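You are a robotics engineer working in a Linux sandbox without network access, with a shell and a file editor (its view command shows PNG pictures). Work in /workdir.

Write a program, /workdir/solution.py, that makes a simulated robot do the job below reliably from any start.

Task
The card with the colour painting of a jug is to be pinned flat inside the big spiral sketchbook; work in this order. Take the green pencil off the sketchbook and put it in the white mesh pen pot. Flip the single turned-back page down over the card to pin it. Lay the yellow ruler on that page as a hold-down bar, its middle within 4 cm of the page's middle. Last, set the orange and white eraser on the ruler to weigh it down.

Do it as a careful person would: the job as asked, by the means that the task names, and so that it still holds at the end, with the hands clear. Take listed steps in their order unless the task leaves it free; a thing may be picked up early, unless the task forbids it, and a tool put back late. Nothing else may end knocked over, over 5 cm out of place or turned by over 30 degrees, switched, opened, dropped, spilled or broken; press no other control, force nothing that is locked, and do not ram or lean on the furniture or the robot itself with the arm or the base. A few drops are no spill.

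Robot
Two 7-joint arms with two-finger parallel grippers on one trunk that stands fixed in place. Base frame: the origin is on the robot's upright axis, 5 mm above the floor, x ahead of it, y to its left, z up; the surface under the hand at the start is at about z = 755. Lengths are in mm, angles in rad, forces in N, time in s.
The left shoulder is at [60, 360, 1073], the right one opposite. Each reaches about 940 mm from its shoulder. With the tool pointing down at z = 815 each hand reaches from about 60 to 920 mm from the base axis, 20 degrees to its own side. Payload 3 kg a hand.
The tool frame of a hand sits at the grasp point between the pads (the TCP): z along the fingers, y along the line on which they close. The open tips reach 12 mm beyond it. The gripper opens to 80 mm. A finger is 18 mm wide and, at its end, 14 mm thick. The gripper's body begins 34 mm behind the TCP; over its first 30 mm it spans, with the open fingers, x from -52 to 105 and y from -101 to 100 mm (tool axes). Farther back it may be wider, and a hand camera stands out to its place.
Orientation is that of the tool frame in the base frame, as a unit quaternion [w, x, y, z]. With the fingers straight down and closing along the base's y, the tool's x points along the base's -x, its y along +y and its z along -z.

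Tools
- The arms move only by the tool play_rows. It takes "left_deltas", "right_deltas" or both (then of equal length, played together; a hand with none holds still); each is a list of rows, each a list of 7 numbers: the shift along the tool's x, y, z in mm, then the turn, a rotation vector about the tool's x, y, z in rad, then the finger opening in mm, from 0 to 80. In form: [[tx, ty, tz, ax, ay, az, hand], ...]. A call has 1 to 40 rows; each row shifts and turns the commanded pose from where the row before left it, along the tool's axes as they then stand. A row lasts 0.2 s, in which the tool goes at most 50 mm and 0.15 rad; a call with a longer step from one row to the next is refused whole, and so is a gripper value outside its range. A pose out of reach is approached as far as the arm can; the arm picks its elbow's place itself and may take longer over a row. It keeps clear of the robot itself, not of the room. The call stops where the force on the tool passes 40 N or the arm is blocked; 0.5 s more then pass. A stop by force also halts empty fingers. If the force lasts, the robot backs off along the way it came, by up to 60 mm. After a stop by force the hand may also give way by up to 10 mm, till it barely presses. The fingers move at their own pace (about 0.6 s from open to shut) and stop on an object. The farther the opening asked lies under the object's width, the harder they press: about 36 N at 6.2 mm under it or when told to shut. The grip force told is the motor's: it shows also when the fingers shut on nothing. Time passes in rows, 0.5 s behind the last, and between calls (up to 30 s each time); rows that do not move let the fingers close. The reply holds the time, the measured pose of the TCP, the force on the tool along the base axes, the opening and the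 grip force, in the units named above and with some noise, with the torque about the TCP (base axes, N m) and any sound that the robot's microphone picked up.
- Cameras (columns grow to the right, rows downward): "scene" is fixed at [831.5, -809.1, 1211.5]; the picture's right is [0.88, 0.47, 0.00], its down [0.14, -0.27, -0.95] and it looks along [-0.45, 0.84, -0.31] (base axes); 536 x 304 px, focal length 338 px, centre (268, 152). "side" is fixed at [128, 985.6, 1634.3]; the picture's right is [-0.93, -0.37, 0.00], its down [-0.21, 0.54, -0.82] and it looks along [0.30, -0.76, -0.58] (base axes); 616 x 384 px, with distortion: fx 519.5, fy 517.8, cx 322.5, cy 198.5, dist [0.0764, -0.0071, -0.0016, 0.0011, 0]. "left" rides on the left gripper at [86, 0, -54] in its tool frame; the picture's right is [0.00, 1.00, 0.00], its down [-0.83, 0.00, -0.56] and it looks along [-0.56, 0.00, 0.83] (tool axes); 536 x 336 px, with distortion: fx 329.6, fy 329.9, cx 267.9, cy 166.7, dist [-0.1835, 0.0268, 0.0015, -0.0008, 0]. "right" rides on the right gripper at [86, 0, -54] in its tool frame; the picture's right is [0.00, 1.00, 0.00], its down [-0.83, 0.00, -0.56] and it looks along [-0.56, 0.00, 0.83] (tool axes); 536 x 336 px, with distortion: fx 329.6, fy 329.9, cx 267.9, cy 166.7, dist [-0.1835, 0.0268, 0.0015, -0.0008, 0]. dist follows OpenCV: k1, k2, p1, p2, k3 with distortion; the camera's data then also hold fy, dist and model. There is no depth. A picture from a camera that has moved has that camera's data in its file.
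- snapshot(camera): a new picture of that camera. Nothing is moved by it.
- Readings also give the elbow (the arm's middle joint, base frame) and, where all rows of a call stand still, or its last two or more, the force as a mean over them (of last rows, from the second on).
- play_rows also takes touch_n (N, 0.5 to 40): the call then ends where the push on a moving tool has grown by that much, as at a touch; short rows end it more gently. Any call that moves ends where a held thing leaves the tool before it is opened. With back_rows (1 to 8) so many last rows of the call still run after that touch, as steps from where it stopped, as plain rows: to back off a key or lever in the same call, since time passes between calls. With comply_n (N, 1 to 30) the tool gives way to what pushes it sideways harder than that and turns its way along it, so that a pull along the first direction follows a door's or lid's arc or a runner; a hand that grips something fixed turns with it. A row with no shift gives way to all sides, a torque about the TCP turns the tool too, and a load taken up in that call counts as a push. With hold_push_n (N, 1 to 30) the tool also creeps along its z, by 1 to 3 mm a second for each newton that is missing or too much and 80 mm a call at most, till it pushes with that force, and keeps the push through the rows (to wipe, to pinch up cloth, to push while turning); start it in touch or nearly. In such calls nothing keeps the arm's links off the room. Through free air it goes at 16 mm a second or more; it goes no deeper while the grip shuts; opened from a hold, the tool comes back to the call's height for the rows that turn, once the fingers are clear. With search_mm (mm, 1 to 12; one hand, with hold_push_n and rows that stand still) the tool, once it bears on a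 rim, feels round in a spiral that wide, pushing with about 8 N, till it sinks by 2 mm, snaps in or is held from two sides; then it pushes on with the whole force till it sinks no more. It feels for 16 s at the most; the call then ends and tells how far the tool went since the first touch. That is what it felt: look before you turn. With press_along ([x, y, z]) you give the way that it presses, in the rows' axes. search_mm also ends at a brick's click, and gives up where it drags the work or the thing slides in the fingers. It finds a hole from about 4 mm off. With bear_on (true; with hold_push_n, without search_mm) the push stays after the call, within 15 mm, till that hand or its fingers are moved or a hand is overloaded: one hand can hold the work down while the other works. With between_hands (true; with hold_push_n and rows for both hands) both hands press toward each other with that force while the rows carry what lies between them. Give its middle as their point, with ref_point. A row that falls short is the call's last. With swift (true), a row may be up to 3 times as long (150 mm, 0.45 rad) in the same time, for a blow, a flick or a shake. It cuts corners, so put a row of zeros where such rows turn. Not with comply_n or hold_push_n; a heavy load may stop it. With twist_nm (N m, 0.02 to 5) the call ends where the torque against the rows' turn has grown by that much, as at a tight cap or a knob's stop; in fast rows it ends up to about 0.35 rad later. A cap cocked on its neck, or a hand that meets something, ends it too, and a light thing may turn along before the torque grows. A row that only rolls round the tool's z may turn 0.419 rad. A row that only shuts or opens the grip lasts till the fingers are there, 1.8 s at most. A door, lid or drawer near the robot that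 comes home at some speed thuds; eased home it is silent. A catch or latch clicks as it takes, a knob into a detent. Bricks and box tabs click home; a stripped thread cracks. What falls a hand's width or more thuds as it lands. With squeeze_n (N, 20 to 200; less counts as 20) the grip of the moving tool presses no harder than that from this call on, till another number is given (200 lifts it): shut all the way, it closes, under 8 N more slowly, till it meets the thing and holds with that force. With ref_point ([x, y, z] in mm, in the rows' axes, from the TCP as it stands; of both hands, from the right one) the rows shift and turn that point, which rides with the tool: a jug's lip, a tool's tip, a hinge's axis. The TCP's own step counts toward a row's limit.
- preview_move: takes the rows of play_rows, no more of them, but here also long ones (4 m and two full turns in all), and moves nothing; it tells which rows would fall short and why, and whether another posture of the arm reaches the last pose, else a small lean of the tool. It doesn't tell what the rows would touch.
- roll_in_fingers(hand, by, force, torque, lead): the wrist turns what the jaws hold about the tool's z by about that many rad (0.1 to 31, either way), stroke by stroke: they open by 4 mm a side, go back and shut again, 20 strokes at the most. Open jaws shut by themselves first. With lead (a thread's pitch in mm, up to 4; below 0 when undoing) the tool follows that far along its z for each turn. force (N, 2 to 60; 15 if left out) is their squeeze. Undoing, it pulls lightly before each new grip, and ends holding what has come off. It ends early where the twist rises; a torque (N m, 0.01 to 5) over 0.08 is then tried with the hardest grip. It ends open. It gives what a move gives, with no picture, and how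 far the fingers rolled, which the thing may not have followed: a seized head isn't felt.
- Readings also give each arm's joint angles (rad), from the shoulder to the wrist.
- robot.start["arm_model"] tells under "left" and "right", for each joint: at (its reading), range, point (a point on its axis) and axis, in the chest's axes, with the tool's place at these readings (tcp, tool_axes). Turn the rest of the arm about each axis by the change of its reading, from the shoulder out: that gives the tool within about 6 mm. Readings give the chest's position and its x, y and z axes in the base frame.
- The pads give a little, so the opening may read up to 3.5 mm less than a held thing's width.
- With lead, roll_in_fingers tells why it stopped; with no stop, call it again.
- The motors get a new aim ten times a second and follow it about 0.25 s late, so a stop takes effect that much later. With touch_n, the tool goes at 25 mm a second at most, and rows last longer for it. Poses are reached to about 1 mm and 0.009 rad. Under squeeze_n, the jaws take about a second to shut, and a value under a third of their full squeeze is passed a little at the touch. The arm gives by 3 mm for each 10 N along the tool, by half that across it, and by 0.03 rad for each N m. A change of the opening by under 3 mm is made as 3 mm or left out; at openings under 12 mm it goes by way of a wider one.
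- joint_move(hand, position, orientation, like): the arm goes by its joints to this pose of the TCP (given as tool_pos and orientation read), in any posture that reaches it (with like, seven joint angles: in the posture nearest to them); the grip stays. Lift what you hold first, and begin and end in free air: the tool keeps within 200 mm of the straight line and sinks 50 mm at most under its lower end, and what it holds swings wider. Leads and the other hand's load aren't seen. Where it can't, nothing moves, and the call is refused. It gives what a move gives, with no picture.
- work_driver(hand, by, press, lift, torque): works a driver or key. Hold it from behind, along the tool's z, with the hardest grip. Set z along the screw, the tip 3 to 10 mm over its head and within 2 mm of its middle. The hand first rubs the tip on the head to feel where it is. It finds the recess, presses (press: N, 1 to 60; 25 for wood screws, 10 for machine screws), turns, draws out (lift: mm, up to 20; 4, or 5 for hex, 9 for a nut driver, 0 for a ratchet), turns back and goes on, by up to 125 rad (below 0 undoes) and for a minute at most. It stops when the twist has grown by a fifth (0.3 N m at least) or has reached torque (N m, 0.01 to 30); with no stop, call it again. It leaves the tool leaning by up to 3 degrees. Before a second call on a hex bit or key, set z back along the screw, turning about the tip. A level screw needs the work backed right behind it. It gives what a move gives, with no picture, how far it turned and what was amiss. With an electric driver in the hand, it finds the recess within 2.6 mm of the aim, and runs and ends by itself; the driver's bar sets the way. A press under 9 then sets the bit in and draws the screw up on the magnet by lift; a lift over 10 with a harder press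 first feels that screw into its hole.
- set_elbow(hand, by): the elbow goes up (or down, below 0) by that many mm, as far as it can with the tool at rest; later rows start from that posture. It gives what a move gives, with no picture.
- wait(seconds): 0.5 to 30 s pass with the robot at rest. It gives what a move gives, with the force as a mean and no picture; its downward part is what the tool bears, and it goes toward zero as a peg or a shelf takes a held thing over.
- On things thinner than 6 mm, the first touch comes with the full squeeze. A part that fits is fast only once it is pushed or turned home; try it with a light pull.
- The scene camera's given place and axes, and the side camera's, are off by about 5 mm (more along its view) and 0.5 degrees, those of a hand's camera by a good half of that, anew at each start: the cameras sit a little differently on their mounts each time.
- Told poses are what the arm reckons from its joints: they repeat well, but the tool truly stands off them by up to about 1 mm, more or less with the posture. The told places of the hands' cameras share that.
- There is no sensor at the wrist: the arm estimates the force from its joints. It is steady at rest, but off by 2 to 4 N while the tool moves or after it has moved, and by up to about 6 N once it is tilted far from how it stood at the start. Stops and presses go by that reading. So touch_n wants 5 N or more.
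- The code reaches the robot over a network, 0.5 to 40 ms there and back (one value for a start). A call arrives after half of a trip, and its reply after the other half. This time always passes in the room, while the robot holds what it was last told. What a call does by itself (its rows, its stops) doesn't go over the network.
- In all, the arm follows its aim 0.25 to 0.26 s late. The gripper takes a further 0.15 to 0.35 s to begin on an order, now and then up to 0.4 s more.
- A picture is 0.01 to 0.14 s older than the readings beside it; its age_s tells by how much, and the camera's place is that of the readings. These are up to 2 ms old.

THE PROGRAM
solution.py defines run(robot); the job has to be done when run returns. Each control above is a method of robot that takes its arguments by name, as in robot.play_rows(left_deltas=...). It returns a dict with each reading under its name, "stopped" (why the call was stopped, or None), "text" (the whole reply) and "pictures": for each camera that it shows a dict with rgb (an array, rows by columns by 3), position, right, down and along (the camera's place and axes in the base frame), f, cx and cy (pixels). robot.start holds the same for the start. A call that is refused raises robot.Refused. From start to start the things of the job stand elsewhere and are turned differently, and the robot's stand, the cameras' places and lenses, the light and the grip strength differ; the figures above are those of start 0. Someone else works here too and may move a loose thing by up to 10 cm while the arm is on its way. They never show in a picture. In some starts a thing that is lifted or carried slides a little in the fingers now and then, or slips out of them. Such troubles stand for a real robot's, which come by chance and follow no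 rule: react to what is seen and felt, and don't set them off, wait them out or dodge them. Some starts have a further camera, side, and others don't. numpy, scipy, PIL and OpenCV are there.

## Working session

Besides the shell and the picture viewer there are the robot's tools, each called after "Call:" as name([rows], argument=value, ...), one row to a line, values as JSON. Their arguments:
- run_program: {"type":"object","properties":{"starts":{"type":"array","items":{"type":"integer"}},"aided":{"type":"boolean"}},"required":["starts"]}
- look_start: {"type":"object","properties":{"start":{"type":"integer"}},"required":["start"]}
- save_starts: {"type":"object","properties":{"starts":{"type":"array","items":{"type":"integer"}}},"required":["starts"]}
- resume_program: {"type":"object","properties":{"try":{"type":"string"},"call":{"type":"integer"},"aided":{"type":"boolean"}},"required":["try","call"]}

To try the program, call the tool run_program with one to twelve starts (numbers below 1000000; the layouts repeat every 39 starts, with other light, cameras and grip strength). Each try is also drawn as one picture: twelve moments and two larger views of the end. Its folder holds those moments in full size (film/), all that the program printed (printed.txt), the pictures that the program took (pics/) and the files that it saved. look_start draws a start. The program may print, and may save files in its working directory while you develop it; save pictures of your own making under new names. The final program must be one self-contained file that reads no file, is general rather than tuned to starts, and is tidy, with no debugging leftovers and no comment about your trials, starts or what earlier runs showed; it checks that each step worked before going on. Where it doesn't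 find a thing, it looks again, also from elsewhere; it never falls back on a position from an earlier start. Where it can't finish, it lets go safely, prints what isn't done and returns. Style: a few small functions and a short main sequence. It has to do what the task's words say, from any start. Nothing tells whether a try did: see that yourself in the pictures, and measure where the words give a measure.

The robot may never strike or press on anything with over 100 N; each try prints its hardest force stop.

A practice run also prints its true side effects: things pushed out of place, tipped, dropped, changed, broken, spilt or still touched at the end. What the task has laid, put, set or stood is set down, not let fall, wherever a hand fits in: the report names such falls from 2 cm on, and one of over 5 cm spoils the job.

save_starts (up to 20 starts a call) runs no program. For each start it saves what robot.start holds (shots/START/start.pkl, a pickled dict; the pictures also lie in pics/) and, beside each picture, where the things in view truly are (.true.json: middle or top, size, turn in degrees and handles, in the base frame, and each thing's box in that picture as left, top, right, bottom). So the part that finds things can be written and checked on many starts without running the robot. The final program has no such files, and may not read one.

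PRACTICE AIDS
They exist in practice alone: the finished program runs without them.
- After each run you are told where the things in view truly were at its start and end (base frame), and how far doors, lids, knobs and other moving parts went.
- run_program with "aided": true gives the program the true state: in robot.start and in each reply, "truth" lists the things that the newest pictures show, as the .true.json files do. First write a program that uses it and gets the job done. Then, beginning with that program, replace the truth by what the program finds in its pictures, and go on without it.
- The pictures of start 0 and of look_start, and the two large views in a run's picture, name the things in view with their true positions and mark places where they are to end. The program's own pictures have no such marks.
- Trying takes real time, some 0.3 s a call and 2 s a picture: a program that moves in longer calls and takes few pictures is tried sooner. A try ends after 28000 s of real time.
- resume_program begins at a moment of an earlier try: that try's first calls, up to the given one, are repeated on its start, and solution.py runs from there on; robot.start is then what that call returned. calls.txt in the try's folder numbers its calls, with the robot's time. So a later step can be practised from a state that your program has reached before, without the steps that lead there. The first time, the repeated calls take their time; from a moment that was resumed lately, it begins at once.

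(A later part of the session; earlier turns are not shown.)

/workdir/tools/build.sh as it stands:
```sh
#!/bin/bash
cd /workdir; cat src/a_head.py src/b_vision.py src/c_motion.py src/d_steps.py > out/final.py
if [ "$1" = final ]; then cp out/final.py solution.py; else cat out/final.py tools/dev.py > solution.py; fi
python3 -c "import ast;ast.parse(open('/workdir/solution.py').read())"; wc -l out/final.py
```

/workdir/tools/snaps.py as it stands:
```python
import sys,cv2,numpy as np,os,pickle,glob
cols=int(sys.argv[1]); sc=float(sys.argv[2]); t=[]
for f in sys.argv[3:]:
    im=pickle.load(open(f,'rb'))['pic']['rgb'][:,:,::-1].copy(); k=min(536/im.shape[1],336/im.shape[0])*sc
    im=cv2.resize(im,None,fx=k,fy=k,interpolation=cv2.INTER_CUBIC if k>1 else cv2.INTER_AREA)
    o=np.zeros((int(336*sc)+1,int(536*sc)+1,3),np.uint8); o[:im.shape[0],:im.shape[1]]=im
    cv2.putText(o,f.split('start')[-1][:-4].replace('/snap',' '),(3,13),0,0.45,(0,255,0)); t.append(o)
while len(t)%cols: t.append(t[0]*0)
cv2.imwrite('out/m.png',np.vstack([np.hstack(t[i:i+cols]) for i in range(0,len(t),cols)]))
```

```bash
cd /workdir && ls runs | tail -30; ls runs/009_start14 runs/009_start14/film; grep -v '^$' runs/009_start14/printed.txt | grep -n 'pot_pencil' | sed -e 's/ q \[.*el [0-9]*//' | cut -c1-220 | head -50
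```

```text
003_start0
004_start0
005_start1
005_start13
005_start19
005_start20
005_start26
005_start37
005_start4
005_start5
006_start20
007_start0
008_start0
009_start1
009_start14
009_start18
009_start20
009_start37
009_start4
runs/009_start14:
calls.txt
film
film.png
pics
printed.txt
snap00_right_survey.sketchbook.pkl
snap01_right_survey.sketchbook.pkl
snap02_right_survey.sketchbook.pkl
snap03_right_survey.pkl
snap04_left_survey.pkl
snap05_left_survey.sketchbook.pkl
snap06_left_pot_pencil.pot.pkl
snap07_left_pot_pencil.pot.pkl
snap08_left_pot_pencil.pick_up.pencil.pkl
snap09_left_pot_pencil.pick_up.pencil.pkl
snap100_left_pot_pencil.pick_up.pencil.pkl
snap101_left_pot_pencil.pick_up.pencil.pkl
snap102_left_pot_pencil.pick_up.pencil.pkl
snap103_left_pot_pencil.pick_up.pencil.pkl
snap104_left_pencil_in_pot.pot.pkl
snap105_left_pencil_in_pot.pkl
snap106_left_pot_pencil.pot.pkl
snap107_left_pot_pencil.pick_up.pencil.pkl
snap108_left_pot_pencil.pick_up.pencil.pkl
snap109_left_pot_pencil.pick_up.pencil.pkl
snap10_left_pot_pencil.pick_up.pkl
snap110_left_pot_pencil.pick_up.pencil.pkl
snap111_left_pot_pencil.pick_up.pencil.pkl
snap112_left_pot_pencil.pick_up.pencil.pkl
snap113_left_pot_pencil.pick_up.pencil.pkl
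snap114_left_pot_pencil.pick_up.pencil.pkl
snap115_left_pot_pencil.pick_up.pencil.pkl
snap116_left_pot_pencil.pick_up.pencil.pkl
snap117_left_pot_pencil.pick_up.pencil.pkl
snap118_left_pot_pencil.pick_up.pencil.pkl
snap119_left_pot_pencil.pick_up.pencil.pkl
snap11_left_pencil_in_pot.pot.pkl
snap120_left_pot_pencil.pick_up.pencil.pkl
snap121_left_pencil_in_pot.pot.pkl
snap122_left_pencil_in_pot.pkl
snap123_left_pot_pencil.pot.pkl
snap124_left_pot_pencil.pick_up.pencil.pkl
snap125_left_pot_pencil.pick_up.pencil.pkl
snap126_left_pot_pencil.pick_up.pencil.pkl
snap127_left_pot_pencil.pick_up.pencil.pkl
snap128_left_pot_pencil.pick_up.pencil.pkl
snap129_left_pot_pencil.pick_up.pencil.pkl
snap12_left_pencil_in_pot.pkl
snap130_left_pot_pencil.pick_up.pencil.pkl
snap131_left_pot_pencil.pick_up.pencil.pkl
snap132_left_pot_pencil.pick_up.pencil.pkl
snap133_left_pot_pencil.pick_up.pencil.pkl
snap134_left_pot_pencil.pick_up.pencil.pkl
snap135_left_pot_pencil.pick_up.pencil.pkl
snap136_left_pot_pencil.pick_up.pencil.pkl
snap137_left_pot_pencil.pick_up.pencil.pkl
snap138_left_pencil_in_pot.pot.pkl
snap139_left_pencil_in_pot.pkl
snap13_left_pot_pencil.pot.pkl
snap140_left_pot_pencil.pot.pkl
snap141_left_pot_pencil.pick_up.pencil.pkl
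snap142_left_pot_pencil.pick_up.pencil.pkl
snap143_left_pot_pencil.pick_up.pencil.pkl
snap144_left_pot_pencil.pick_up.pencil.pkl
snap145_left_pot_pencil.pick_up.pencil.pkl
snap146_left_pot_pencil.pick_up.pencil.pkl
snap147_left_pot_pencil.pick_up.pencil.pkl
snap148_left_pot_pencil.pick_up.pencil.pkl
snap149_left_pot_pencil.pick_up.pencil.pkl
snap14_left_pot_pencil.pick_up.pencil.pkl
snap150_left_pot_pencil.pick_up.pencil.pkl
snap151_left_pot_pencil.pick_up.pencil.pkl
snap152_left_pot_pencil.pick_up.pencil.pkl
snap153_left_pot_pencil.pick_up.pencil.pkl
snap154_left_pot_pencil.pick_up.pencil.pkl
snap155_left_pencil_in_pot.pot.pkl
snap156_left_pencil_in_pot.pkl
snap15_left_pot_pencil.pick_up.pencil.pkl
snap16_left_pot_pencil.pick_up.pkl
snap17_right_pot_pencil.pot_is_at.pkl
snap18_right_pot_pencil.pot_is_at.pkl
snap19_left_pencil_in_pot.pot.pkl
snap20_left_pencil_in_pot.pkl
snap21_left_pot_pencil.pot.pkl
snap22_left_pot_pencil.pick_up.pencil.pkl
snap23_left_pot_pencil.pick_up.pencil.pkl
snap24_left_pot_pencil.pick_up.pencil.pkl
snap25_left_pot_pencil.pick_up.pencil.pkl
snap26_left_pot_pencil.pick_up.pencil.pkl
snap27_left_pot_pencil.pick_up.pencil.pkl
snap28_left_pot_pencil.pick_up.pencil.pkl
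snap29_left_pot_pencil.pick_up.pencil.pkl
snap30_left_pot_pencil.pick_up.pencil.pkl
snap31_left_pot_pencil.pick_up.pencil.pkl
snap32_left_pot_pencil.pick_up.pencil.pkl
snap33_left_pot_pencil.pick_up.pencil.pkl
snap34_left_pot_pencil.pick_up.pencil.pkl
snap35_left_pot_pencil.pick_up.pencil.pkl
snap36_left_pencil_in_pot.pot.pkl
snap37_left_pencil_in_pot.pkl
snap38_left_pot_pencil.pot.pkl
snap39_left_pot_pencil.pick_up.pencil.pkl
snap40_left_pot_pencil.pick_up.pencil.pkl
snap41_left_pot_pencil.pick_up.pencil.pkl
snap42_left_pot_pencil.pick_up.pencil.pkl
snap43_left_pot_pencil.pick_up.pencil.pkl
snap44_left_pot_pencil.pick_up.pencil.pkl
snap45_left_pot_pencil.pick_up.pencil.pkl
snap46_left_pot_pencil.pick_up.pencil.pkl
snap47_left_pot_pencil.pick_up.pencil.pkl
snap48_left_pot_pencil.pick_up.pencil.pkl
snap49_left_pot_pencil.pick_up.pencil.pkl
snap50_left_pot_pencil.pick_up.pencil.pkl
snap51_left_pot_pencil.pick_up.pencil.pkl
snap52_left_pot_pencil.pick_up.pencil.pkl
snap53_left_pencil_in_pot.pot.pkl
snap54_left_pencil_in_pot.pkl
snap55_left_pot_pencil.pot.pkl
snap56_left_pot_pencil.pick_up.pencil.pkl
snap57_left_pot_pencil.pick_up.pencil.pkl
snap58_left_pot_pencil.pick_up.pencil.pkl
snap59_left_pot_pencil.pick_up.pencil.pkl
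snap60_left_pot_pencil.pick_up.pencil.pkl
snap61_left_pot_pencil.pick_up.pencil.pkl
snap62_left_pot_pencil.pick_up.pencil.pkl
snap63_left_pot_pencil.pick_up.pencil.pkl
snap64_left_pot_pencil.pick_up.pencil.pkl
snap65_left_pot_pencil.pick_up.pencil.pkl
snap66_left_pot_pencil.pick_up.pencil.pkl
snap67_left_pot_pencil.pick_up.pencil.pkl
snap68_left_pot_pencil.pick_up.pencil.pkl
snap69_left_pot_pencil.pick_up.pencil.pkl
snap70_left_pencil_in_pot.pot.pkl
snap71_left_pencil_in_pot.pkl
snap72_left_pot_pencil.pot.pkl
snap73_left_pot_pencil.pick_up.pencil.pkl
snap74_left_pot_pencil.pick_up.pencil.pkl
snap75_left_pot_pencil.pick_up.pencil.pkl
snap76_left_pot_pencil.pick_up.pencil.pkl
snap77_left_pot_pencil.pick_up.pencil.pkl
snap78_left_pot_pencil.pick_up.pencil.pkl
snap79_left_pot_pencil.pick_up.pencil.pkl
snap80_left_pot_pencil.pick_up.pencil.pkl
snap81_left_pot_pencil.pick_up.pencil.pkl
snap82_left_pot_pencil.pick_up.pencil.pkl
snap83_left_pot_pencil.pick_up.pencil.pkl
snap84_left_pot_pencil.pick_up.pencil.pkl
snap85_left_pot_pencil.pick_up.pencil.pkl
snap86_left_pot_pencil.pick_up.pencil.pkl
snap87_left_pencil_in_pot.pot.pkl
snap88_left_pencil_in_pot.pkl
snap89_left_pot_pencil.pot.pkl
snap90_left_pot_pencil.pick_up.pencil.pkl
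snap91_left_pot_pencil.pick_up.pencil.pkl
snap92_left_pot_pencil.pick_up.pencil.pkl
snap93_left_pot_pencil.pick_up.pencil.pkl
snap94_left_pot_pencil.pick_up.pencil.pkl
snap95_left_pot_pencil.pick_up.pencil.pkl
snap96_left_pot_pencil.pick_up.pencil.pkl
snap97_left_pot_pencil.pick_up.pencil.pkl
snap98_left_pot_pencil.pick_up.pencil.pkl
snap99_left_pot_pencil.pick_up.pencil.pkl
solution.py

runs/009_start14/film:
00_0s.png
01_23s.png
02_63s.png
03_94s.png
04_121s.png
05_152s.png
06_221s.png
07_277s.png
08_345s.png
09_432s.png
10_598s.png
11_683s.png
27:21 t35.6 l pot_pencil.pot aim [ 412.   360.  1190.8    0.   -16.     0. ] err [ 0.5 -0.5  0.1  0.   0.   0.2] F [1.1, 1.3, 1.6] w 80.0 
28:   snap06_left_pot_pencil.pot
30:24 t38.3 l pot_pencil.pot aim [ 497.   405.8 1074.4    0.   -16.     0. ] err [ 0.8 -0.4  0.4  0.  -0.1  0.1] F [0.6, 1.0, 4.9] w 80.0 
31:   snap07_left_pot_pencil.pot
33:27 t41.5 l pot_pencil.pick_up.pencil aim [ 412.   360.  1190.8    0.   -16.     0. ] err [ 1.  -0.3 -0.2  0.   0.   0. ] F [0.3, 2.2, 4.0] w 80.0 
34:   snap08_left_pot_pencil.pick_up.pencil
36:30 t44.8 l pot_pencil.pick_up.pencil aim [448.2 131.8 996.8   0.  -16.    0. ] err [ 0.2  0.3 -0.2  0.   0.   0.1] F [-0.2, 0.6, 3.0] w 80.0 
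37:   snap09_left_pot_pencil.pick_up.pencil
39:34 t50.0 l pot_pencil.pick_up aim [457.4  76.7 985.  -89.1 -20.    0. ] err [-0.   1.1  0.5 -0.1  0.  -0.1] F [1.7, 1.7, 6.2] w 25.9 
40:35 t51.6 l pot_pencil.pick_up aim [457.4  76.7 829.2 -89.1 -20.    0. ] err [-0.8  0.4 -0.4 -0.1  0.  -0.1] F [0.9, 0.5, 2.8] w 25.9 
41:   snap10_left_pot_pencil.pick_up
43:38 t53.4 l pot_pencil.pick_up aim [459.7  76.7 829.2 -89.1 -20.    0. ] err [-0.4  0.8 -0.2 -0.1  0.2 -0.1] F [1.6, 0.3, 1.7] w 25.9 
44:39 t58.3 l pot_pencil.pick_up.touch_down aim [459.7  76.7 777.2 -89.1 -20.    0. ] err [-0.1 -0.1 14.5 -0.1  0.2 -0.1] F [1.6, 1.2, 4.4] w 25.9 touch
45:40 t59.4 l pot_pencil.pick_up.touch_down aim [459.7  76.7 777.2 -89.1 -20.    0. ] err [ 0.1  0.  14.6 -0.1  0.2 -0.1] F [1.3, 0.9, 4.2] w 25.9 touch
46:41 t60.1 l pot_pencil.pick_up.touch_down aim [459.7  76.7 793.5 -89.1 -20.    0. ] err [-0.8  0.2 -0.3  0.3 -0.3 -0. ] F [0.8, 0.0, 3.9] w 25.9 
47:42 t60.9 l pot_pencil.pick_up.touch_down aim [459.7  76.7 792.5 -89.1 -20.    0. ] err [-0.7 -0.1  0.2  0.3 -0.3 -0. ] F [0.6, 0.6, 3.0] w 25.9 
48:43 t62.0 l pot_pencil.pick_up aim [459.7  76.7 792.5 -89.1 -20.    0. ] err [-0.7 -0.1  0.2  0.3 -0.3 -0. ] F [0.6, 0.6, 3.0] w 6.0 
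49:44 t63.4 l pot_pencil aim [459.7  76.7 942.5 -89.1 -20.    0. ] err [-1.1 -0.4 -0.4  0.3 -0.3 -0. ] F [2.8, 1.1, 3.0] w 6.0 
50:  ! heard thud pot_pencil 66.5
51:46 t66.5 l pot_pencil aim [ 558.   376.2 1026.8  -43.7   50.     0. ] err [-28.3 -82.8   1.2 -12.1 -19.3   0.3] F [1.8, 0.2, 2.9] w 0.0   ! stopped in row 14 (left hand): the held thing left the tool; the commanded po
52:pot_pencil: stopped in row 14 (left hand): the held thing left the tool; the commanded pose is now the measured one
58:53 t74.3 l pot_pencil.pot aim [ 496.6  406.  1077.4    0.   -16.     0. ] err [ 0.4 -0.2 -0.8 -0.  -0.3 -0.1] F [0.8, -1.5, 3.1] w 80.0 
59:   snap13_left_pot_pencil.pot
61:56 t77.7 l pot_pencil.pick_up.pencil aim [ 446.9  137.3 1009.8    0.   -16.     0. ] err [-0.2 -1.  -0.1  0.  -0.3  0. ] F [1.9, -0.2, 2.4] w 80.0 
62:   snap14_left_pot_pencil.pick_up.pencil
64:59 t80.9 l pot_pencil.pick_up.pencil aim [ 509.9  270.7 1012.8    0.   -16.     0. ] err [ 0.3 -0.8  0.  -0.  -0.2 -0.1] F [-0.8, -0.3, 5.3] w 80.0 
65:   snap15_left_pot_pencil.pick_up.pencil
67:63 t84.3 l pot_pencil.pick_up aim [556.9 222.8 985.  -57.6 -20.    0. ] err [ 0.2 -1.2  0.2 -0.   0.2 -0.1] F [0.0, 0.4, 3.6] w 26.3 
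68:64 t86.6 l pot_pencil.pick_up aim [556.9 222.8 832.3 -57.6 -20.    0. ] err [-0.2 -0.6 -0.3 -0.   0.2 -0.1] F [1.7, -0.5, 2.4] w 26.3 
69:   snap16_left_pot_pencil.pick_up
71:67 t88.5 l pot_pencil.pick_up aim [556.9 222.7 832.3 -57.6 -20.    0. ] err [-0.2 -0.5 -0.2 -0.   0.2 -0.1] F [1.6, -0.5, 2.3] w 26.3 
72:68 t93.6 l pot_pencil.pick_up.touch_down aim [556.9 222.7 780.3 -57.6 -20.    0. ] err [ 0.8 -0.8 11.6 -0.1  0.2 -0.1] F [0.3, 1.1, 4.5] w 26.2 touch
73:69 t94.3 l pot_pencil.pick_up.touch_down aim [556.9 222.7 793.6 -57.6 -20.    0. ] err [ 0.2 -0.1 -0.5 -0.1 -0.3 -0.1] F [1.6, 0.3, 3.5] w 26.3 
74:70 t95.2 l pot_pencil.pick_up.touch_down aim [556.9 222.7 792.6 -57.6 -20.    0. ] err [-0.3  0.7 -0.4 -0.1 -0.2 -0.1] F [1.8, 0.5, 3.8] w 26.3 
75:71 t96.4 l pot_pencil.pick_up aim [556.9 222.7 792.6 -57.6 -20.    0. ] err [-0.3  0.8 -0.4 -0.1 -0.2 -0.1] F [1.8, 0.6, 3.9] w 6.3 
76:72 t98.5 l pot_pencil aim [556.9 222.7 942.6 -57.6 -20.    0. ] err [ 0.6 -1.1 -1.4 -0.1 -0.3 -0.1] F [0.0, 0.5, 3.2] w 6.3 
77:74 t102.2 l pot_pencil aim [ 557.3  376.  1026.3  -43.8   50.     0. ] err [ 0.2 -0.7  0.3 -0.4 -0.4  0.4] F [1.0, 0.5, 1.6] w 6.3 
78:75 t107.7 r pot_pencil.pot_is_at aim [ 383.1  100.6 1102.6   64.9   31.1    0. ] err [ 0.3 -0.9 -0.3 -0.2 -0.1 -0. ] F [0.7, 2.1, -1.2] w 80.0 
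79:   snap17_right_pot_pencil.pot_is_at
81:78 t110.8 l pot_pencil aim [543.8 389.  925.1 -43.8  50.    0. ] err [-0.1 -0.7  1.  -0.4 -0.2  0.3] F [3.3, -0.2, 3.5] w 6.3 
82:   snap18_right_pot_pencil.pot_is_at
84:81 t114.3 l pot_pencil aim [541.4 391.3 907.3 -43.8  50.    0. ] err [-0.2  0.   3.5 -0.7 -0.1  0.5] F [0.7, -0.9, 2.1] w 6.3 touch
85:82 t115.4 l pot_pencil aim [541.2 391.3 910.8 -44.4  49.9   0.5] err [ 0.5 -1.   0.   0.   0.   0. ] F [-0.4, -0.8, 2.3] w 40.3 
86:83 t116.3 l pot_pencil aim [513.6 417.8 943.  -44.4  49.9   0.5] err [-0.2 -1.3 -0.2  0.1 -0.   0.1] F [0.4, -0.6, 1.5] w 40.3 
93:91 t128.9 l pot_pencil.pot aim [ 492.   411.  1076.9    0.   -16.     0. ] err [ 0.5 -0.6 -0.6  0.4 -0.1  0.1] F [1.4, -1.5, 2.9] w 80.0 
94:   snap21_left_pot_pencil.pot
96:94 t132.2 l pot_pencil.pick_up.pencil aim [514.8 274.  999.8   0.  -16.    0. ] err [ 1.1 -0.2  0.4  0.4 -0.1  0.1] F [1.9, 0.3, 3.0] w 80.0 
97:   snap22_left_pot_pencil.pick_up.pencil
99:97 t135.8 l pot_pencil.pick_up.pencil aim [ 412.   360.  1193.3    0.   -16.     0. ] err [ 1.3 -1.4  0.5  0.4 -0.2  0.1] F [2.7, -0.4, 1.9] w 80.0 
100:   snap23_left_pot_pencil.pick_up.pencil
```

```bash
cd /workdir && grep -v '^$' runs/009_start1/printed.txt | grep -n 'pot_pencil\|lay_ruler' | sed -e 's/ q \[.*el [0-9]*//' | sed -e 's/  */ /g' | cut -c1-200 | head -70
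```

```text
31:24 t36.1 l pot_pencil.pot aim [ 412. 360. 1184.4 0. -16. 0. ] err [ 0.3 0.7 -0.2 -0.1 0.1 -0.1] F [-1.7, -1.0, -0.8] w 79.9 
32: snap07_left_pot_pencil.pot
34:27 t39.1 l pot_pencil.pot aim [ 443.4 561.5 1068. 0. -16. 0. ] err [ 0.1 0.3 0.1 -0.2 0. -0.3] F [-0.4, -1.5, 0.6] w 79.9 
35: snap08_left_pot_pencil.pot
37:30 t42.0 l pot_pencil.pick_up.pencil aim [ 412. 360. 1184.4 0. -16. 0. ] err [ 0.2 0.2 -0.1 0. 0.1 0.2] F [-1.6, -0.5, 1.7] w 79.9 
38: snap09_left_pot_pencil.pick_up.pencil
40:33 t45.2 l pot_pencil.pick_up.pencil aim [395.9 141.6 990.4 0. -16. 0. ] err [-0.3 0.1 -0.7 0. 0. 0.1] F [-0.1, -0.3, 0.7] w 79.9 
41: snap10_left_pot_pencil.pick_up.pencil
43:37 t49.4 l pot_pencil.pick_up aim [411. 90. 985. -83.4 -20. 0. ] err [-0.1 -0.4 -1. -0.1 0.1 -0. ] F [0.3, -0.4, 0.2] w 26.1 
44:38 t51.1 l pot_pencil.pick_up aim [411. 90. 822.8 -83.4 -20. 0. ] err [ 0.4 0. -1.2 0. 0.1 0. ] F [-0.1, -1.4, 1.5] w 26.1 
45: snap11_left_pot_pencil.pick_up
47:41 t52.9 l pot_pencil.pick_up aim [411.6 90. 822.8 -83.4 -20. 0. ] err [ 0. 0.5 -0.9 0. 0.3 0. ] F [0.2, -1.0, 1.2] w 26.1 
48:42 t57.6 l pot_pencil.pick_up.touch_down aim [411.6 90. 770.8 -83.4 -20. 0. ] err [ 0.5 -0.6 15.9 0. 0.3 0. ] F [-0.2, 0.3, 1.7] w 26.1 touch
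49:43 t58.6 l pot_pencil.pick_up.touch_down aim [411.6 90. 770.8 -83.4 -20. 0. ] err [ 0.5 -0.6 15.9 0. 0.3 0. ] F [0.3, 0.4, 0.8] w 26.1 touch
50:44 t59.3 l pot_pencil.pick_up.touch_down aim [411.6 90. 788.5 -83.4 -20. 0. ] err [-0.3 -0.1 0.2 0. -0.6 -0.1] F [-0.2, -0.9, -0.2] w 26.1 
51:45 t60.0 l pot_pencil.pick_up.touch_down aim [411.6 90. 787.5 -83.4 -20. 0. ] err [-0.1 0.1 -0.1 0. -0.6 -0.1] F [0.1, 0.1, 0.7] w 26.1 
52:46 t61.1 l pot_pencil.pick_up aim [411.6 90. 787.5 -83.4 -20. 0. ] err [-0.1 0.1 -0.1 0. -0.6 -0.1] F [0.2, 0.1, 0.8] w 5.9 
53:47 t62.4 l pot_pencil aim [411.6 90. 937.5 -83.4 -20. 0. ] err [ 0.2 -0.3 -0.6 0.1 -0.1 0.1] F [0.5, -1.0, -0.2] w 5.9 
54: ! heard thud pot_pencil 64.7
55:49 t64.7 l pot_pencil aim [ 512.5 544.5 1021.9 -23.7 50. 0. ] err [ -56.9 -254.9 -8.8 -33.3 -39. 0.4] F [0.4, -0.2, 1.5] w 0.0 ! stopped in row 9 (left hand): the held thing left the tool; the comm
56:pot_pencil: stopped in row 9 (left hand): the held thing left the tool; the commanded pose is now the measured one
62:56 t71.8 l pot_pencil.pot aim [ 442.7 562.1 1072.4 0. -16. 0. ] err [ 0.7 -0.1 0.3 -0.1 -0.1 -0. ] F [-0.1, 0.2, 0.2] w 79.9 
63: snap14_left_pot_pencil.pot
65:59 t75.7 l pot_pencil.pick_up.pencil aim [ 394.3 150.2 1003.4 0. -16. 0. ] err [-0. 0.5 0.5 0. -0.2 0.2] F [-1.3, -0.6, 0.6] w 79.9 
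66: snap15_left_pot_pencil.pick_up.pencil
68:62 t78.8 l pot_pencil.pick_up.pencil aim [ 419.4 288. 1007.8 0. -16. 0. ] err [-0. 0.1 0.2 -0.1 -0.1 -0. ] F [-0.3, -2.2, 1.2] w 79.9 
69: snap16_left_pot_pencil.pick_up.pencil
71:66 t84.1 l pot_pencil.pick_up aim [402.3 343.1 985. 121.5 -20. 0. ] err [ 0.3 0.2 0.8 0.1 0.1 -0. ] F [0.1, 0.1, 0.2] w 25.7 
72:67 t86.6 l pot_pencil.pick_up aim [402.3 343.1 814.3 121.5 -20. 0. ] err [-0.4 0.3 0.4 0.1 0.3 -0.1] F [-0.2, -0.5, -0.5] w 25.7 
73: snap17_left_pot_pencil.pick_up
75:70 t88.3 l pot_pencil.pick_up aim [403.5 343.9 814.3 121.5 -20. 0. ] err [-0.5 0.6 0.4 0.2 0.2 0. ] F [-1.0, 0.5, -1.6] w 25.7 
76:71 t93.5 l pot_pencil.pick_up.touch_down aim [403.5 343.9 762.3 121.5 -20. 0. ] err [-1.4 1.2 11.9 0.2 0.2 0. ] F [-1.3, 0.6, 2.3] w 26.1 touch
77:72 t94.2 l pot_pencil.pick_up.touch_down aim [403.5 343.9 776. 121.5 -20. 0. ] err [ 0.5 -0.1 -0.4 0.2 0.2 0. ] F [-0.8, 1.0, 0.8] w 25.7 
78:73 t95.0 l pot_pencil.pick_up.touch_down aim [403.5 343.9 775. 121.5 -20. 0. ] err [ 0.3 -0.2 -0.5 0.2 0.2 0. ] F [-0.4, 0.3, 0.7] w 25.7 
79:74 t96.1 l pot_pencil.pick_up aim [403.5 343.9 775. 121.5 -20. 0. ] err [ 0.3 -0.1 -0.5 -0.1 -0.3 -0.3] F [-0.6, 0.6, 1.7] w 5.9 
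80:75 t98.2 l pot_pencil aim [403.5 343.9 925. 121.5 -20. 0. ] err [ 1.8 0.7 -1.5 -0. -0.4 -0.2] F [-0.2, 0.1, 0.6] w 5.9 
81:77 t105.1 l pot_pencil aim [ 522.7 539.9 1030.2 -23.6 50. 0. ] err [ 2.1 -0.3 -0.9 -0.3 0. 0.2] F [-0.2, 0.2, 0.8] w 5.3 
82:78 t111.0 r pot_pencil.pot_is_at aim [ 364.9 138.2 1119.2 75.8 35.8 0. ] err [ 2.4 -0.4 1.4 -0.2 0.2 -0.1] F [1.3, 3.0, -2.4] w 79.9 
83: snap18_right_pot_pencil.pot_is_at
85:82 t113.0 l pot_pencil aim [ 514.4 502.8 1030.2 -30.4 50. 0. ] err [ 2. -0.1 -1.5 -0.2 -0.1 0.3] F [-0.8, 1.0, 0.7] w 5.3 
86:83 t113.8 r pot_pencil.pot_is_at aim [ 365.4 138.2 1116.9 75.5 34.5 0. ] err [ 2.6 -0.9 1.6 -0.4 -0. -0.1] F [0.4, 2.5, -2.9] w 79.9 
87: snap19_right_pot_pencil.pot_is_at
89:86 t117.5 l pot_pencil aim [498.3 512.3 929. -30.4 50. 0. ] err [ 1.6 0.3 -1.1 -0.2 -0.1 0.3] F [-1.3, 1.0, 0.6] w 5.3 
90: snap20_right_pot_pencil.pot_is_at
92:89 t120.5 l pot_pencil aim [495.5 513.9 911.2 -30.4 50. 0. ] err [ 1. 0.5 -1.5 -0.3 -0. 0.3] F [-0.6, 0.1, 0.6] w 5.3 
93:90 t121.7 l pot_pencil aim [495.5 513.9 911.2 -30.4 50. 0. ] err [ 1. 0.6 -1.6 -0.3 -0. 0.3] F [-0.8, 0.1, 0.8] w 39.3 
94:91 t122.6 l pot_pencil aim [462.4 533.3 943.3 -30.4 50. 0. ] err [ 0.7 0.5 -1.7 -0.4 -0.1 0.4] F [-1.7, 0.6, 0.0] w 39.3 
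116:114 t170.1 r lay_ruler.cup aim [ 480.1 -83.8 1098.2 0. -16. 0. ] err [ 1.8 -0.9 -0.3 0. -0.1 0.1] F [1.5, 0.7, -1.4] w 79.9 
117: snap26_right_lay_ruler.cup
119:117 t172.4 r lay_ruler.cup aim [ 582.3 -119.1 1085.2 0. -16. 0. ] err [ 2.1 -0.6 -0.5 0. -0.2 0.1] F [1.2, 0.2, 0.0] w 79.9 
120: snap27_right_lay_ruler.cup
122:120 t176.4 r lay_ruler.pick_up.ruler aim [ 412. -360. 1201.6 0. -16. 0. ] err [ 1.5 -0.8 -0.9 0. -0.1 0. ] F [2.0, 2.1, -0.3] w 79.9 
123: snap28_right_lay_ruler.pick_up.ruler
125:123 t179.5 r lay_ruler.pick_up.ruler aim [ 360.2 -277.4 1116.3 0. -16. 0. ] err [ 1.3 -0.6 -0.1 0. -0.1 0. ] F [1.3, 0.5, -0.8] w 79.9 
126: snap29_right_lay_ruler.pick_up.ruler
128:127 t182.8 r lay_ruler.pick_up aim [ 394.9 -275.2 985. -35.6 0. 0. ] err [ 0.9 -0.4 -1. -0.2 -0.1 0.3] F [-0.2, 1.2, 0.4] w 55.8 
129:128 t184.3 r lay_ruler.pick_up aim [ 394.9 -275.2 862.7 -35.6 0. 0. ] err [ 0.6 0. -0.6 -0.1 -0.1 0.3] F [1.3, 0.5, -1.2] w 55.8 
130: snap30_right_lay_ruler.pick_up
132:131 t186.1 r lay_ruler.pick_up aim [ 397.1 -272.1 862.7 -35.6 0. 0. ] err [ 0.3 -0.1 -0.5 -0.1 -0.1 0.3] F [1.3, 0.1, -0.9] w 55.8 
133:133 t196.7 r lay_ruler.pick_up.touch_down aim [ 397.1 -272.1 772.7 -35.6 0. 0. ] err [ 0.8 0.2 -0.4 -0.1 0. 0.3] F [0.9, -0.5, -1.6] w 55.8 touch
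134:134 t197.4 r lay_ruler.pick_up.touch_down aim [ 397.1 -272.1 773.6 -35.6 0. 0. ] err [ 0.1 -0.6 -0.4 -0.1 -0. -0.3] F [0.5, -0.3, -2.2] w 55.8 
135:135 t198.1 r lay_ruler.pick_up.touch_down aim [ 397.1 -272.1 772.6 -35.6 0. 0. ] err [ 0.6 -0.6 -0.3 -0.1 -0. -0.3] F [0.6, -0.4, -1.9] w 55.8 
136:136 t199.7 r lay_ruler.pick_up aim [ 397.1 -272.1 772.6 -35.6 0. 0. ] err [ 0.2 -0.2 -0.3 -0.1 -0. -0.3] F [0.2, 0.2, -1.4] w 33.0 
137:138 t202.4 r lay_ruler.carry aim [ 397.1 -272.1 820.7 -35.6 0. 0. ] err [-0.1 -0.2 -0.6 -0.1 -0. -0.3] F [0.1, -0.1, -1.3] w 33.0 
138:139 t206.1 r lay_ruler.carry aim [484.4 144.9 820.7 6.2 0. 0. ] err [ 0.1 0.1 -1. -0.2 -0.3 0. ] F [-0.2, 0.1, 0.4] w 33.0 
139:140 t210.2 r lay_ruler.touch_down aim [484.4 144.9 785.7 6.2 0. 0. ] err [ 1.1 0. 0.4 -0.3 -0.1 0.2] F [0.9, 0.9, 1.9] w 33.0 
140:lay_ruler: nothing was felt under the hand
154:153 t232.0 r lay_ruler.cup aim [ 587.4 -120.6 1085.2 0. -16. 0. ] err [-0.1 -0.9 -0.3 -0.1 0.1 0.1] F [0.7, 1.1, 1.4] w 79.9 
155: snap34_right_lay_ruler.cup
157:156 t235.2 r lay_ruler.pick_up.ruler aim [ 358.3 -25.6 1116.3 0. -16. 0. ] err [-1.2 -0.4 -1.7 -0.2 0.3 -0. ] F [1.8, 0.6, -1.9] w 79.9 
```

```bash
cd /workdir && rm -f out/m.png; R=runs/009_start14; python3 tools/snaps.py 2 1.4 $R/snap16_* $R/snap17_* $R/snap18_* $R/snap19_*; grep -v '^$' $R/printed.txt | sed -n '78,93p' | sed -e 's/ q \[.*el [0-9]*//' -e 's/  */ /g' | cut -c1-200
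```

```text
75 t107.7 r pot_pencil.pot_is_at aim [ 383.1 100.6 1102.6 64.9 31.1 0. ] err [ 0.3 -0.9 -0.3 -0.2 -0.1 -0. ] F [0.7, 2.1, -1.2] w 80.0 
 snap17_right_pot_pencil.pot_is_at
 fit_outline [] -> (array([528.5, 403.1, 764.4]), np.float32(0.75412464)) 0.0s
78 t110.8 l pot_pencil aim [543.8 389. 925.1 -43.8 50. 0. ] err [-0.1 -0.7 1. -0.4 -0.2 0.3] F [3.3, -0.2, 3.5] w 6.3 
 snap18_right_pot_pencil.pot_is_at
 fit_outline [] -> (array([527.4, 406. , 764.4]), np.float32(0.59115183)) 0.0s
81 t114.3 l pot_pencil aim [541.4 391.3 907.3 -43.8 50. 0. ] err [-0.2 0. 3.5 -0.7 -0.1 0.5] F [0.7, -0.9, 2.1] w 6.3 touch
82 t115.4 l pot_pencil aim [541.2 391.3 910.8 -44.4 49.9 0.5] err [ 0.5 -1. 0. 0. 0. 0. ] F [-0.4, -0.8, 2.3] w 40.3 
83 t116.3 l pot_pencil aim [513.6 417.8 943. -44.4 49.9 0.5] err [-0.2 -1.3 -0.2 0.1 -0. 0.1] F [0.4, -0.6, 1.5] w 40.3 
84 t121.2 r pencil_in_pot.pot.park aim [ 340. -640. 1145. -45. 0. 0.] err [-1.9 -1. 0.8 -0.2 -0.1 -0.1] F [1.5, 1.1, -0.7] w 80.0 
85 t122.2 l pencil_in_pot.pot aim [513.6 417.8 985. -44.4 49.9 0.5] err [-0.1 -1.3 -0.6 0.2 -0.2 -0. ] F [0.7, -0.6, 2.3] w 40.3 
86 t125.9 l pencil_in_pot.pot aim [ 497.1 406. 1077.4 0. -16. 0. ] err [-0. -1. 0. 0.5 -0.2 0.1] F [1.6, -1.0, 1.7] w 80.0 
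 snap19_left_pencil_in_pot.pot
 fit_outline [] -> (array([521. , 411. , 764.4]), np.float32(0.85117465)) 0.1s
 snap20_left_pencil_in_pot
91 t128.9 l pot_pencil.pot aim [ 492. 411. 1076.9 0. -16. 0. ] err [ 0.5 -0.6 -0.6 0.4 -0.1 0.1] F [1.4, -1.5, 2.9] w 80.0 
```

View /workdir/out/m.png

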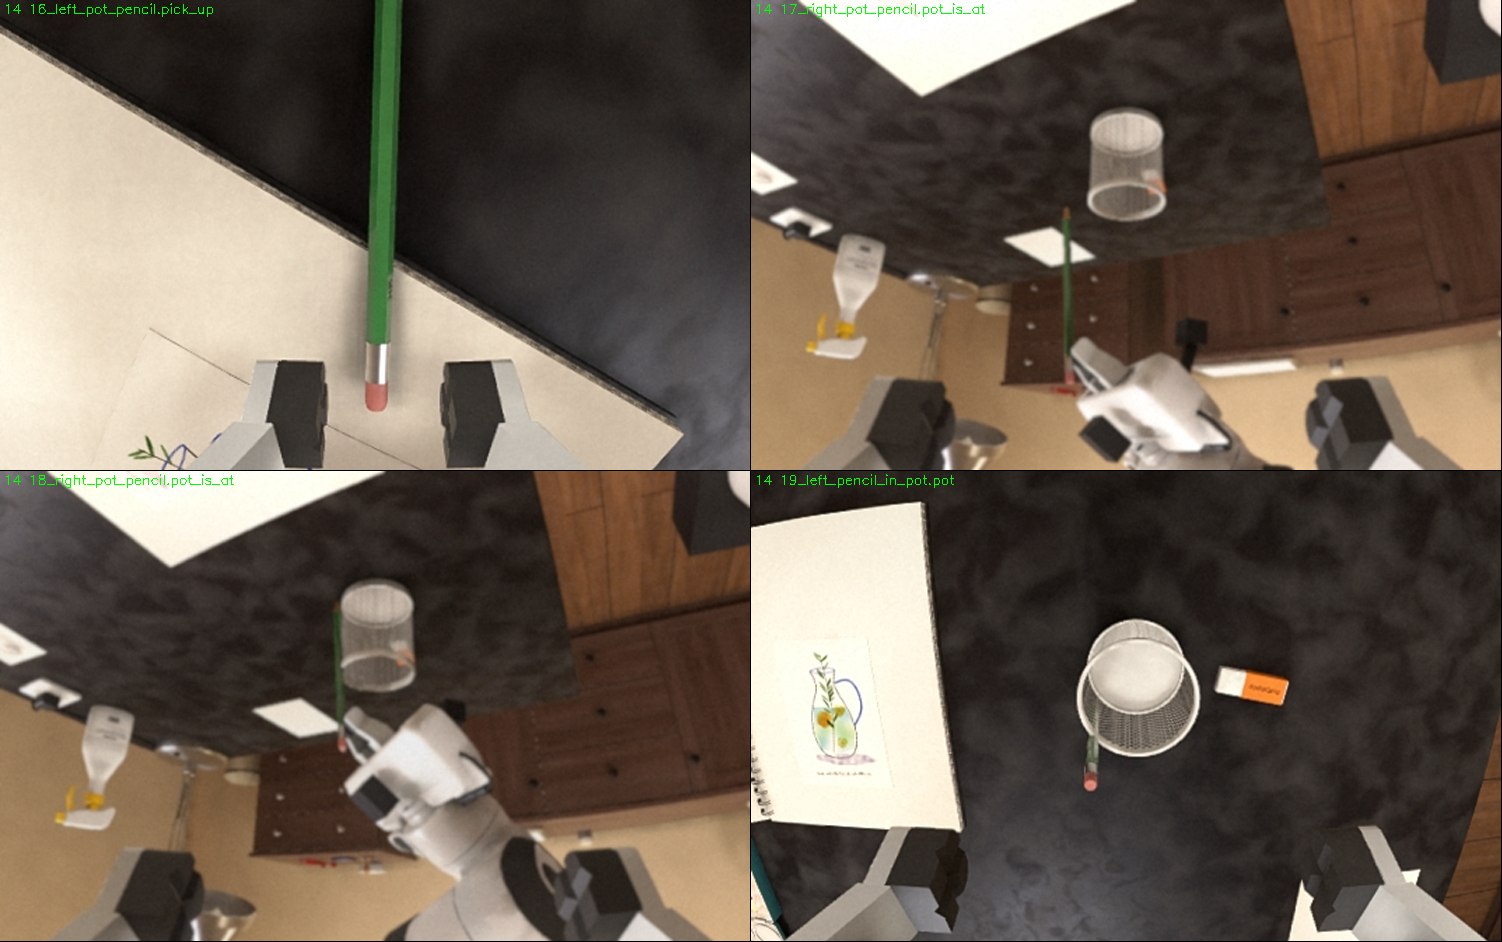

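```bash
cd /workdir && tools/build.sh && diff solution.py runs/009_start1/solution.py; grep -v '^$' runs/009_start1/printed.txt | sed -n '62,80p' | sed -e 's/ q \[.*el [0-9]*//' -e 's/  */ /g' | cut -c1-220; grep -v '^$' runs/009_start1/printed.txt | grep -B1 -A1 'survey.sketchbook' | grep fit_outline | cut -c1-200
```

```text
756 out/final.py
56 t71.8 l pot_pencil.pot aim [ 442.7 562.1 1072.4 0. -16. 0. ] err [ 0.7 -0.1 0.3 -0.1 -0.1 -0. ] F [-0.1, 0.2, 0.2] w 79.9 
 snap14_left_pot_pencil.pot
 fit_outline [] -> (array([472.1, 562.2, 759.9]), np.float32(0.8077219)) 0.1s
59 t75.7 l pot_pencil.pick_up.pencil aim [ 394.3 150.2 1003.4 0. -16. 0. ] err [-0. 0.5 0.5 0. -0.2 0.2] F [-1.3, -0.6, 0.6] w 79.9 
 snap15_left_pot_pencil.pick_up.pencil
 find_bar [404. 150.2 772.9] -> Bar(centre=array([429.1, 288. , 772.9]), yaw=np.float64(123.33096122741699), length=np.float64(126.78372421264648), width=np.float64(9.523203611373901)) 0.0s
62 t78.8 l pot_pencil.pick_up.pencil aim [ 419.4 288. 1007.8 0. -16. 0. ] err [-0. 0.1 0.2 -0.1 -0.1 -0. ] F [-0.3, -2.2, 1.2] w 79.9 
 snap16_left_pot_pencil.pick_up.pencil
 find_bar [429.1 288. 759.9] -> Bar(centre=array([434. , 291.4, 759.9]), yaw=np.float64(121.51297855377197), length=np.float64(137.5918487548828), width=np.float64(9.331753635406493)) 0.0s
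66 t84.1 l pot_pencil.pick_up aim [402.3 343.1 985. 121.5 -20. 0. ] err [ 0.3 0.2 0.8 0.1 0.1 -0. ] F [0.1, 0.1, 0.2] w 25.7 
67 t86.6 l pot_pencil.pick_up aim [402.3 343.1 814.3 121.5 -20. 0. ] err [-0.4 0.3 0.4 0.1 0.3 -0.1] F [-0.2, -0.5, -0.5] w 25.7 
 snap17_left_pot_pencil.pick_up
 sidestep [-0.5 0.9 0. ] -> [ 1.2 0.7 -0. ] 0.0s
70 t88.3 l pot_pencil.pick_up aim [403.5 343.9 814.3 121.5 -20. 0. ] err [-0.5 0.6 0.4 0.2 0.2 0. ] F [-1.0, 0.5, -1.6] w 25.7 
71 t93.5 l pot_pencil.pick_up.touch_down aim [403.5 343.9 762.3 121.5 -20. 0. ] err [-1.4 1.2 11.9 0.2 0.2 0. ] F [-1.3, 0.6, 2.3] w 26.1 touch
72 t94.2 l pot_pencil.pick_up.touch_down aim [403.5 343.9 776. 121.5 -20. 0. ] err [ 0.5 -0.1 -0.4 0.2 0.2 0. ] F [-0.8, 1.0, 0.8] w 25.7 
73 t95.0 l pot_pencil.pick_up.touch_down aim [403.5 343.9 775. 121.5 -20. 0. ] err [ 0.3 -0.2 -0.5 0.2 0.2 0. ] F [-0.4, 0.3, 0.7] w 25.7 
74 t96.1 l pot_pencil.pick_up aim [403.5 343.9 775. 121.5 -20. 0. ] err [ 0.3 -0.1 -0.5 -0.1 -0.3 -0.3] F [-0.6, 0.6, 1.7] w 5.9 
75 t98.2 l pot_pencil aim [403.5 343.9 925. 121.5 -20. 0. ] err [ 1.8 0.7 -1.5 -0. -0.4 -0.2] F [-0.2, 0.1, 0.6] w 5.9 
      fit_outline [] -> (array([508.9, -34.7, 758.6,   6.1, 134.2]), np.float32(0.61575896)) 0.8s
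      fit_outline [] -> (array([ 521.4, -128.8,  762.5,    7. ,    0. ]), np.float32(0.6842793)) 0.2s
      fit_outline [] -> (array([499.5,  29.3, 761.8,   6.3, 151.7]), np.float32(0.8910307)) 0.7s
      fit_outline [] -> (array([499.3,  30.8, 760. ,   6.1,   0. ]), np.float32(0.79018754)) 0.3s
      fit_outline [] -> (array([499.2,  29.5, 761.7,   6.3, 151.3]), np.float32(0.9061946)) 0.7s
      fit_outline [] -> (array([497.1,  28.5, 755.5,   6.7, 151.4]), np.float32(0.91912353)) 0.8s
```

```bash
cd /workdir && grep -v '^$' runs/009_start18/printed.txt | grep -A1 'lay_ruler' | sed -e 's/  */ /g' | cut -c1-330 | head -60
```

```text
77 t129.3 r lay_ruler.cup aim [ 455. -152.7 1083.2 0. -16. 0. ] err [-1.5 -1. 0.4 0.3 0.1 0.3] F [-0.5, 2.2, -0.7] w 79.9 q [ 0.1 -0.2 0.3 2.2 0.2 1.4 0.3] el 1398 
 snap18_right_lay_ruler.cup
 fit_outline [] -> (array([ 584.1, -208.8, 757.7]), np.float32(0.8168177)) 0.1s
80 t131.6 r lay_ruler.cup aim [ 555.1 -208.8 1070.2 0. -16. 0. ] err [-0.4 -1.2 0.8 0.3 -0.2 -0.1] F [0.6, 1.7, -0.3] w 79.9 q [0. 0.1 0.2 1.9 0.1 1.4 0.3] el 1382 
 snap19_right_lay_ruler.cup
 fit_outline [] -> (array([ 584.9, -209.2, 757.7]), np.float32(0.87130183)) 0.1s
83 t134.5 r lay_ruler.pick_up.ruler aim [ 412. -360. 1186.6 0. -16. 0. ] err [-0.7 -1.6 -0.1 0.3 0.1 0.2] F [0.4, 0.6, -0.5] w 79.9 q [-0.1 -0.5 0.1 2.2 0. 1.7 -0. ] el 1392 
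 snap20_right_lay_ruler.pick_up.ruler
 find_bar [ 470. -360. 757.7] -> None 0.1s
86 t138.2 r lay_ruler.pick_up.ruler aim [ 412. 0. 1186.6 0. -16. 0. ] err [-2.2 -1.3 0.4 0.3 -0.1 -0.3] F [0.0, -0.6, 1.5] w 79.9 q [ 0.1 -0.1 0.6 1.8 0.2 1.6 0.7] el 1393 
 snap21_right_lay_ruler.pick_up.ruler
 find_bar [470. 0. 770.7] -> None 0.1s
89 t142.0 r lay_ruler.pick_up.ruler aim [ 662. -360. 1186.6 0. -16. 0. ] err [-1.2 0. 1.3 0.4 0. 0. ] F [0.1, 1.8, -0.7] w 79.9 q [-0.2 0.4 0.2 1.2 -0.1 1.8 0. ] el 1340 
 snap22_right_lay_ruler.pick_up.ruler
 find_bar [ 720. -360. 757.7] -> None 0.1s
92 t145.5 r lay_ruler.pick_up.ruler aim [ 662. 0. 1186.6 0. -16. 0. ] err [ -2.7 -58.6 0.2 0.3 0. 0.2] F [-0.1, 0.6, -1.0] w 79.9 q [ 0.3 0.8 0.3 0.5 -0.1 2.1 0.5] el 1225 ! right hand out of reach, approached as far as the arm can: row 9 (row 9: the arm is stretched; short by 23.0 mm and 0.0 rad)
 snap23_right_lay_ruler.pick_up.ruler
 find_bar [720. 0. 757.7] -> None 0.1s
95 t151.7 r lay_ruler.pick_up.ruler aim [ 412. -660. 1186.6 0. -16. 0. ] err [ 0.1 1.2 1.5 0.2 0.1 -0.1] F [0.4, 1.5, -0.9] w 79.9 q [-0.4 -0.2 -0.2 1.9 -0.2 1.6 -0.6] el 1398 
 snap24_right_lay_ruler.pick_up.ruler
 find_bar [ 470. -660. 757.7] -> Bar(centre=array([ 320.6, -367.6, 757.7]), yaw=np.float64(117.25532722473145), length=np.float64(310.09955139160155), width=np.float64(35.2045841217041)) 0.1s
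98 t155.3 r lay_ruler.pick_up.ruler aim [ 283.8 -367.6 1101.2 0. -16. 0. ] err [-0.5 -0.1 1.9 0.2 0.1 -0.2] F [0.7, 1.2, 0.3] w 79.9 q [-0.2 -0.9 0.1 2.7 0.1 1.6 -0.1] el 1331 
 snap25_right_lay_ruler.pick_up.ruler
 find_bar [ 320.6 -367.6 757.7] -> Bar(centre=array([ 319.6, -365.4, 757.7]), yaw=np.float64(117.36864852905273), length=np.float64(311.1337780354818), width=np.float64(34.94966700236003)) 0.0s
102 t161.7 r lay_ruler.pick_up aim [ 319.6 -365.4 985. 117.4 0. 0. ] err [-0.8 0.4 2.3 0.1 0.1 0.1] F [-1.1, 1.0, 0.2] w 55.9 q [ 0.3 -1. -0.4 3. -0.4 1.1 -1.8] el 1317 
103 t163.0 r lay_ruler.pick_up aim [ 319.6 -365.4 847.7 117.4 0. 0. ] err [-0.4 -0.3 87.1 0.1 0.2 0.1] F [0.8, -0.3, 0.2] w 55.9 q [ 0.8 -1.2 -1.1 3. -1.1 1.3 -1.3] el 1218 ! right hand out of reach, approached as far as the arm can: row 3 (row 3: the arm would meet the robot's body; short by 17.0 mm and 0.0 rad)
lay_ruler: out of reach
104 t163.9 r let_go aim [ 319.2 -365.7 985. 117.5 0.2 0.1] err [-0.4 0. 0.7 0. -0.1 -0.1] F [1.5, -0.7, -0.6] w 55.9 q [ 0.8 -1.3 -0.9 3. -0.9 1.4 -1.4] el 1205 
--
111 t176.1 r lay_ruler.cup aim [ 555.9 -209.2 1070.2 0. -16. 0. ] err [-0.1 0.7 0.6 -0.2 0.3 -0.3] F [-0.3, -0.7, 0.6] w 79.9 q [ 1.2 0.1 -1. 1.9 0.2 1.4 0.2] el 1381 
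 snap28_right_lay_ruler.cup
 fit_outline [] -> (array([ 585. , -209.1, 757.7]), np.float32(0.86509925)) 0.1s
114 t179.4 r lay_ruler.pick_up.ruler aim [ 282.3 -365.5 1101.2 0. -16. 0. ] err [ 0.2 1.3 -0. -0.1 0.7 -0.3] F [1.4, 0.4, 0.3] w 79.9 q [ 0.8 -1.1 -0.6 2.7 -0.4 1.7 0.5] el 1272 
 snap29_right_lay_ruler.pick_up.ruler
 find_bar [ 319. -365.5 757.7] -> Bar(centre=array([ 319. , -365.3, 757.7]), yaw=np.float64(117.30910873413086), length=np.float64(310.9014687093099), width=np.float64(34.45631451924642)) 0.0s
118 t185.1 r lay_ruler.pick_up aim [ 319. -365.3 985. 117.3 0. 0. ] err [ 0.4 1.2 1. 0.3 -0.3 -0. ] F [0.5, -0.5, 0.8] w 55.9 q [ 1. -1.5 -1. 2.9 -1. 1.6 -1.2] el 1144 
119 t186.2 r lay_ruler.pick_up aim [ 319. -365.3 847.7 117.3 0. 0. ] err [ -0.2 1.1 104. 0. -0.3 -0. ] F [0.7, -0.3, 0.0] w 55.9 q [ 0.9 -1.4 -1.1 3. -1.1 1.5 -1.2] el 1152 ! right hand out of reach, approached as far as the arm can: row 3 (row 3: the arm would meet the robot's body; short by 34.0 mm and 0.0 rad)
lay_ruler: out of reach
120 t186.9 r let_go aim [ 318.8 -364.2 985. 117.3 -0.3 -0. ] err [ 0.8 -0.3 0. 0. -0.2 0. ] F [-0.2, -1.3, 0.1] w 55.9 q [ 0.9 -1.4 -1. 3. -1. 1.6 -1.3] el 1156 
--
127 t200.1 r lay_ruler.cup aim [ 556. -209.1 1070.2 0. -16. 0. ] err [ 2.4 -0.9 1. -0.1 -0.1 0.2] F [0.7, 0.4, -0.3] w 79.9 q [ 2.1 -0.4 -1.7 1.9 -0.2 1.4 0.5] el 1364 
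 snap32_right_lay_ruler.cup
 fit_outline [] -> (array([ 584.5, -209. , 757.7]), np.float32(0.8447636)) 0.1s
130 t204.1 r lay_ruler.pick_up.ruler aim [ 282.5 -365.4 1101.2 0. -16. 0. ] err [ 1.2 0.2 -0.3 0. 0. 0.2] F [-0.4, -0.1, -1.0] w 79.9 q [ 0.9 -1.2 -0.7 2.7 -0.4 1.8 0.6] el 1248 
 snap33_right_lay_ruler.pick_up.ruler
 find_bar [ 319.2 -365.4 757.7] -> Bar(centre=array([ 319. , -365.5, 757.7]), yaw=np.float64(117.3777027130127), length=np.float64(310.97446207682293), width=np.float64(34.58871312967936)) 0.0s
134 t209.8 r lay_ruler.pick_up aim [ 319. -365.5 985. 117.4 0. 0. ] err [ 1.4 -0.1 0. -0.2 0.3 0. ] F [-0.2, 0.4, 0.9] w 55.9 q [ 1. -1.5 -1. 2.9 -1. 1.6 -1.3] el 1151 
135 t210.9 r lay_ruler.pick_up aim [ 319. -365.5 847.7 117.4 0. 0. ] err [ 1.5 0.1 103.4 -0.1 0.2 0.1] F [1.1, -0.7, 0.9] w 55.9 q [ 0.9 -1.4 -1.1 3. -1.1 1.5 -1.3] el 1152 ! right hand out of reach, approached as far as the arm can: row 3 (row 3: the arm would meet the robot's body; short by 34.0 mm and 0.0 rad)
lay_ruler: out of reach
136 t211.6 r let_go aim [ 320.5 -365.4 985. 117.3 0.2 0.1] err [-0.6 0.3 0.6 0. -0.2 -0.3] F [0.9, 0.8, -0.9] w 55.9 q [ 1. -1.5 -1. 3. -1. 1.6 -1.3] el 1151 
--
143 t223.8 r lay_ruler.cup aim [ 555.6 -209. 1070.2 0. -16. 0. ] err [-0.9 0.9 1. 0.1 -0.1 -0.2] F [0.6, 0.6, -0.4] w 79.9 q [ 2.1 -0.3 -1.7 1.9 -0.2 1.4 0.5] el 1366 
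 snap36_right_lay_ruler.cup
 fit_outline [] -> (array([ 584.6, -209. , 757.7]), np.float32(0.85694194)) 0.1s
146 t227.2 r lay_ruler.pick_up.ruler aim [ 281.9 -365.5 1101.2 0. -16. 0. ] err [-1.1 0. -0.2 -0. 0.5 -0.1] F [0.6, 1.8, -1.2] w 79.9 q [ 0.9 -1.2 -0.7 2.7 -0.4 1.8 0.6] el 1246 
 snap37_right_lay_ruler.pick_up.ruler
 find_bar [ 318.6 -365.5 757.7] -> Bar(centre=array([ 319. , -365.4, 757.7]), yaw=np.float64(117.40757369995117), length=np.float64(310.58176778157554), width=np.float64(34.34714391835531)) 0.0s
150 t232.8 r lay_ruler.pick_up aim [ 319. -365.4 985. 117.4 0. 0. ] err [-0.7 -0.2 -0.7 0.1 0. -0.3] F [-0.4, -0.1, -0.1] w 55.9 q [ 0.9 -1.5 -1. 3. -1. 1.6 -1.3] el 1149 
151 t233.9 r lay_ruler.pick_up aim [ 319. -365.4 847.7 117.4 0. 0. ] err [ -1.4 0.2 102.9 0. 0. -0.3] F [0.9, 0.2, 0.5] w 55.9 q [ 0.9 -1.4 -1.1 3. -1.1 1.5 -1.3] el 1159 ! right hand out of reach, approached as far as the arm can: row 3 (row 3: the arm would meet the robot's body; short by 34.0 mm and 0.0 rad)
lay_ruler: out of reach
```

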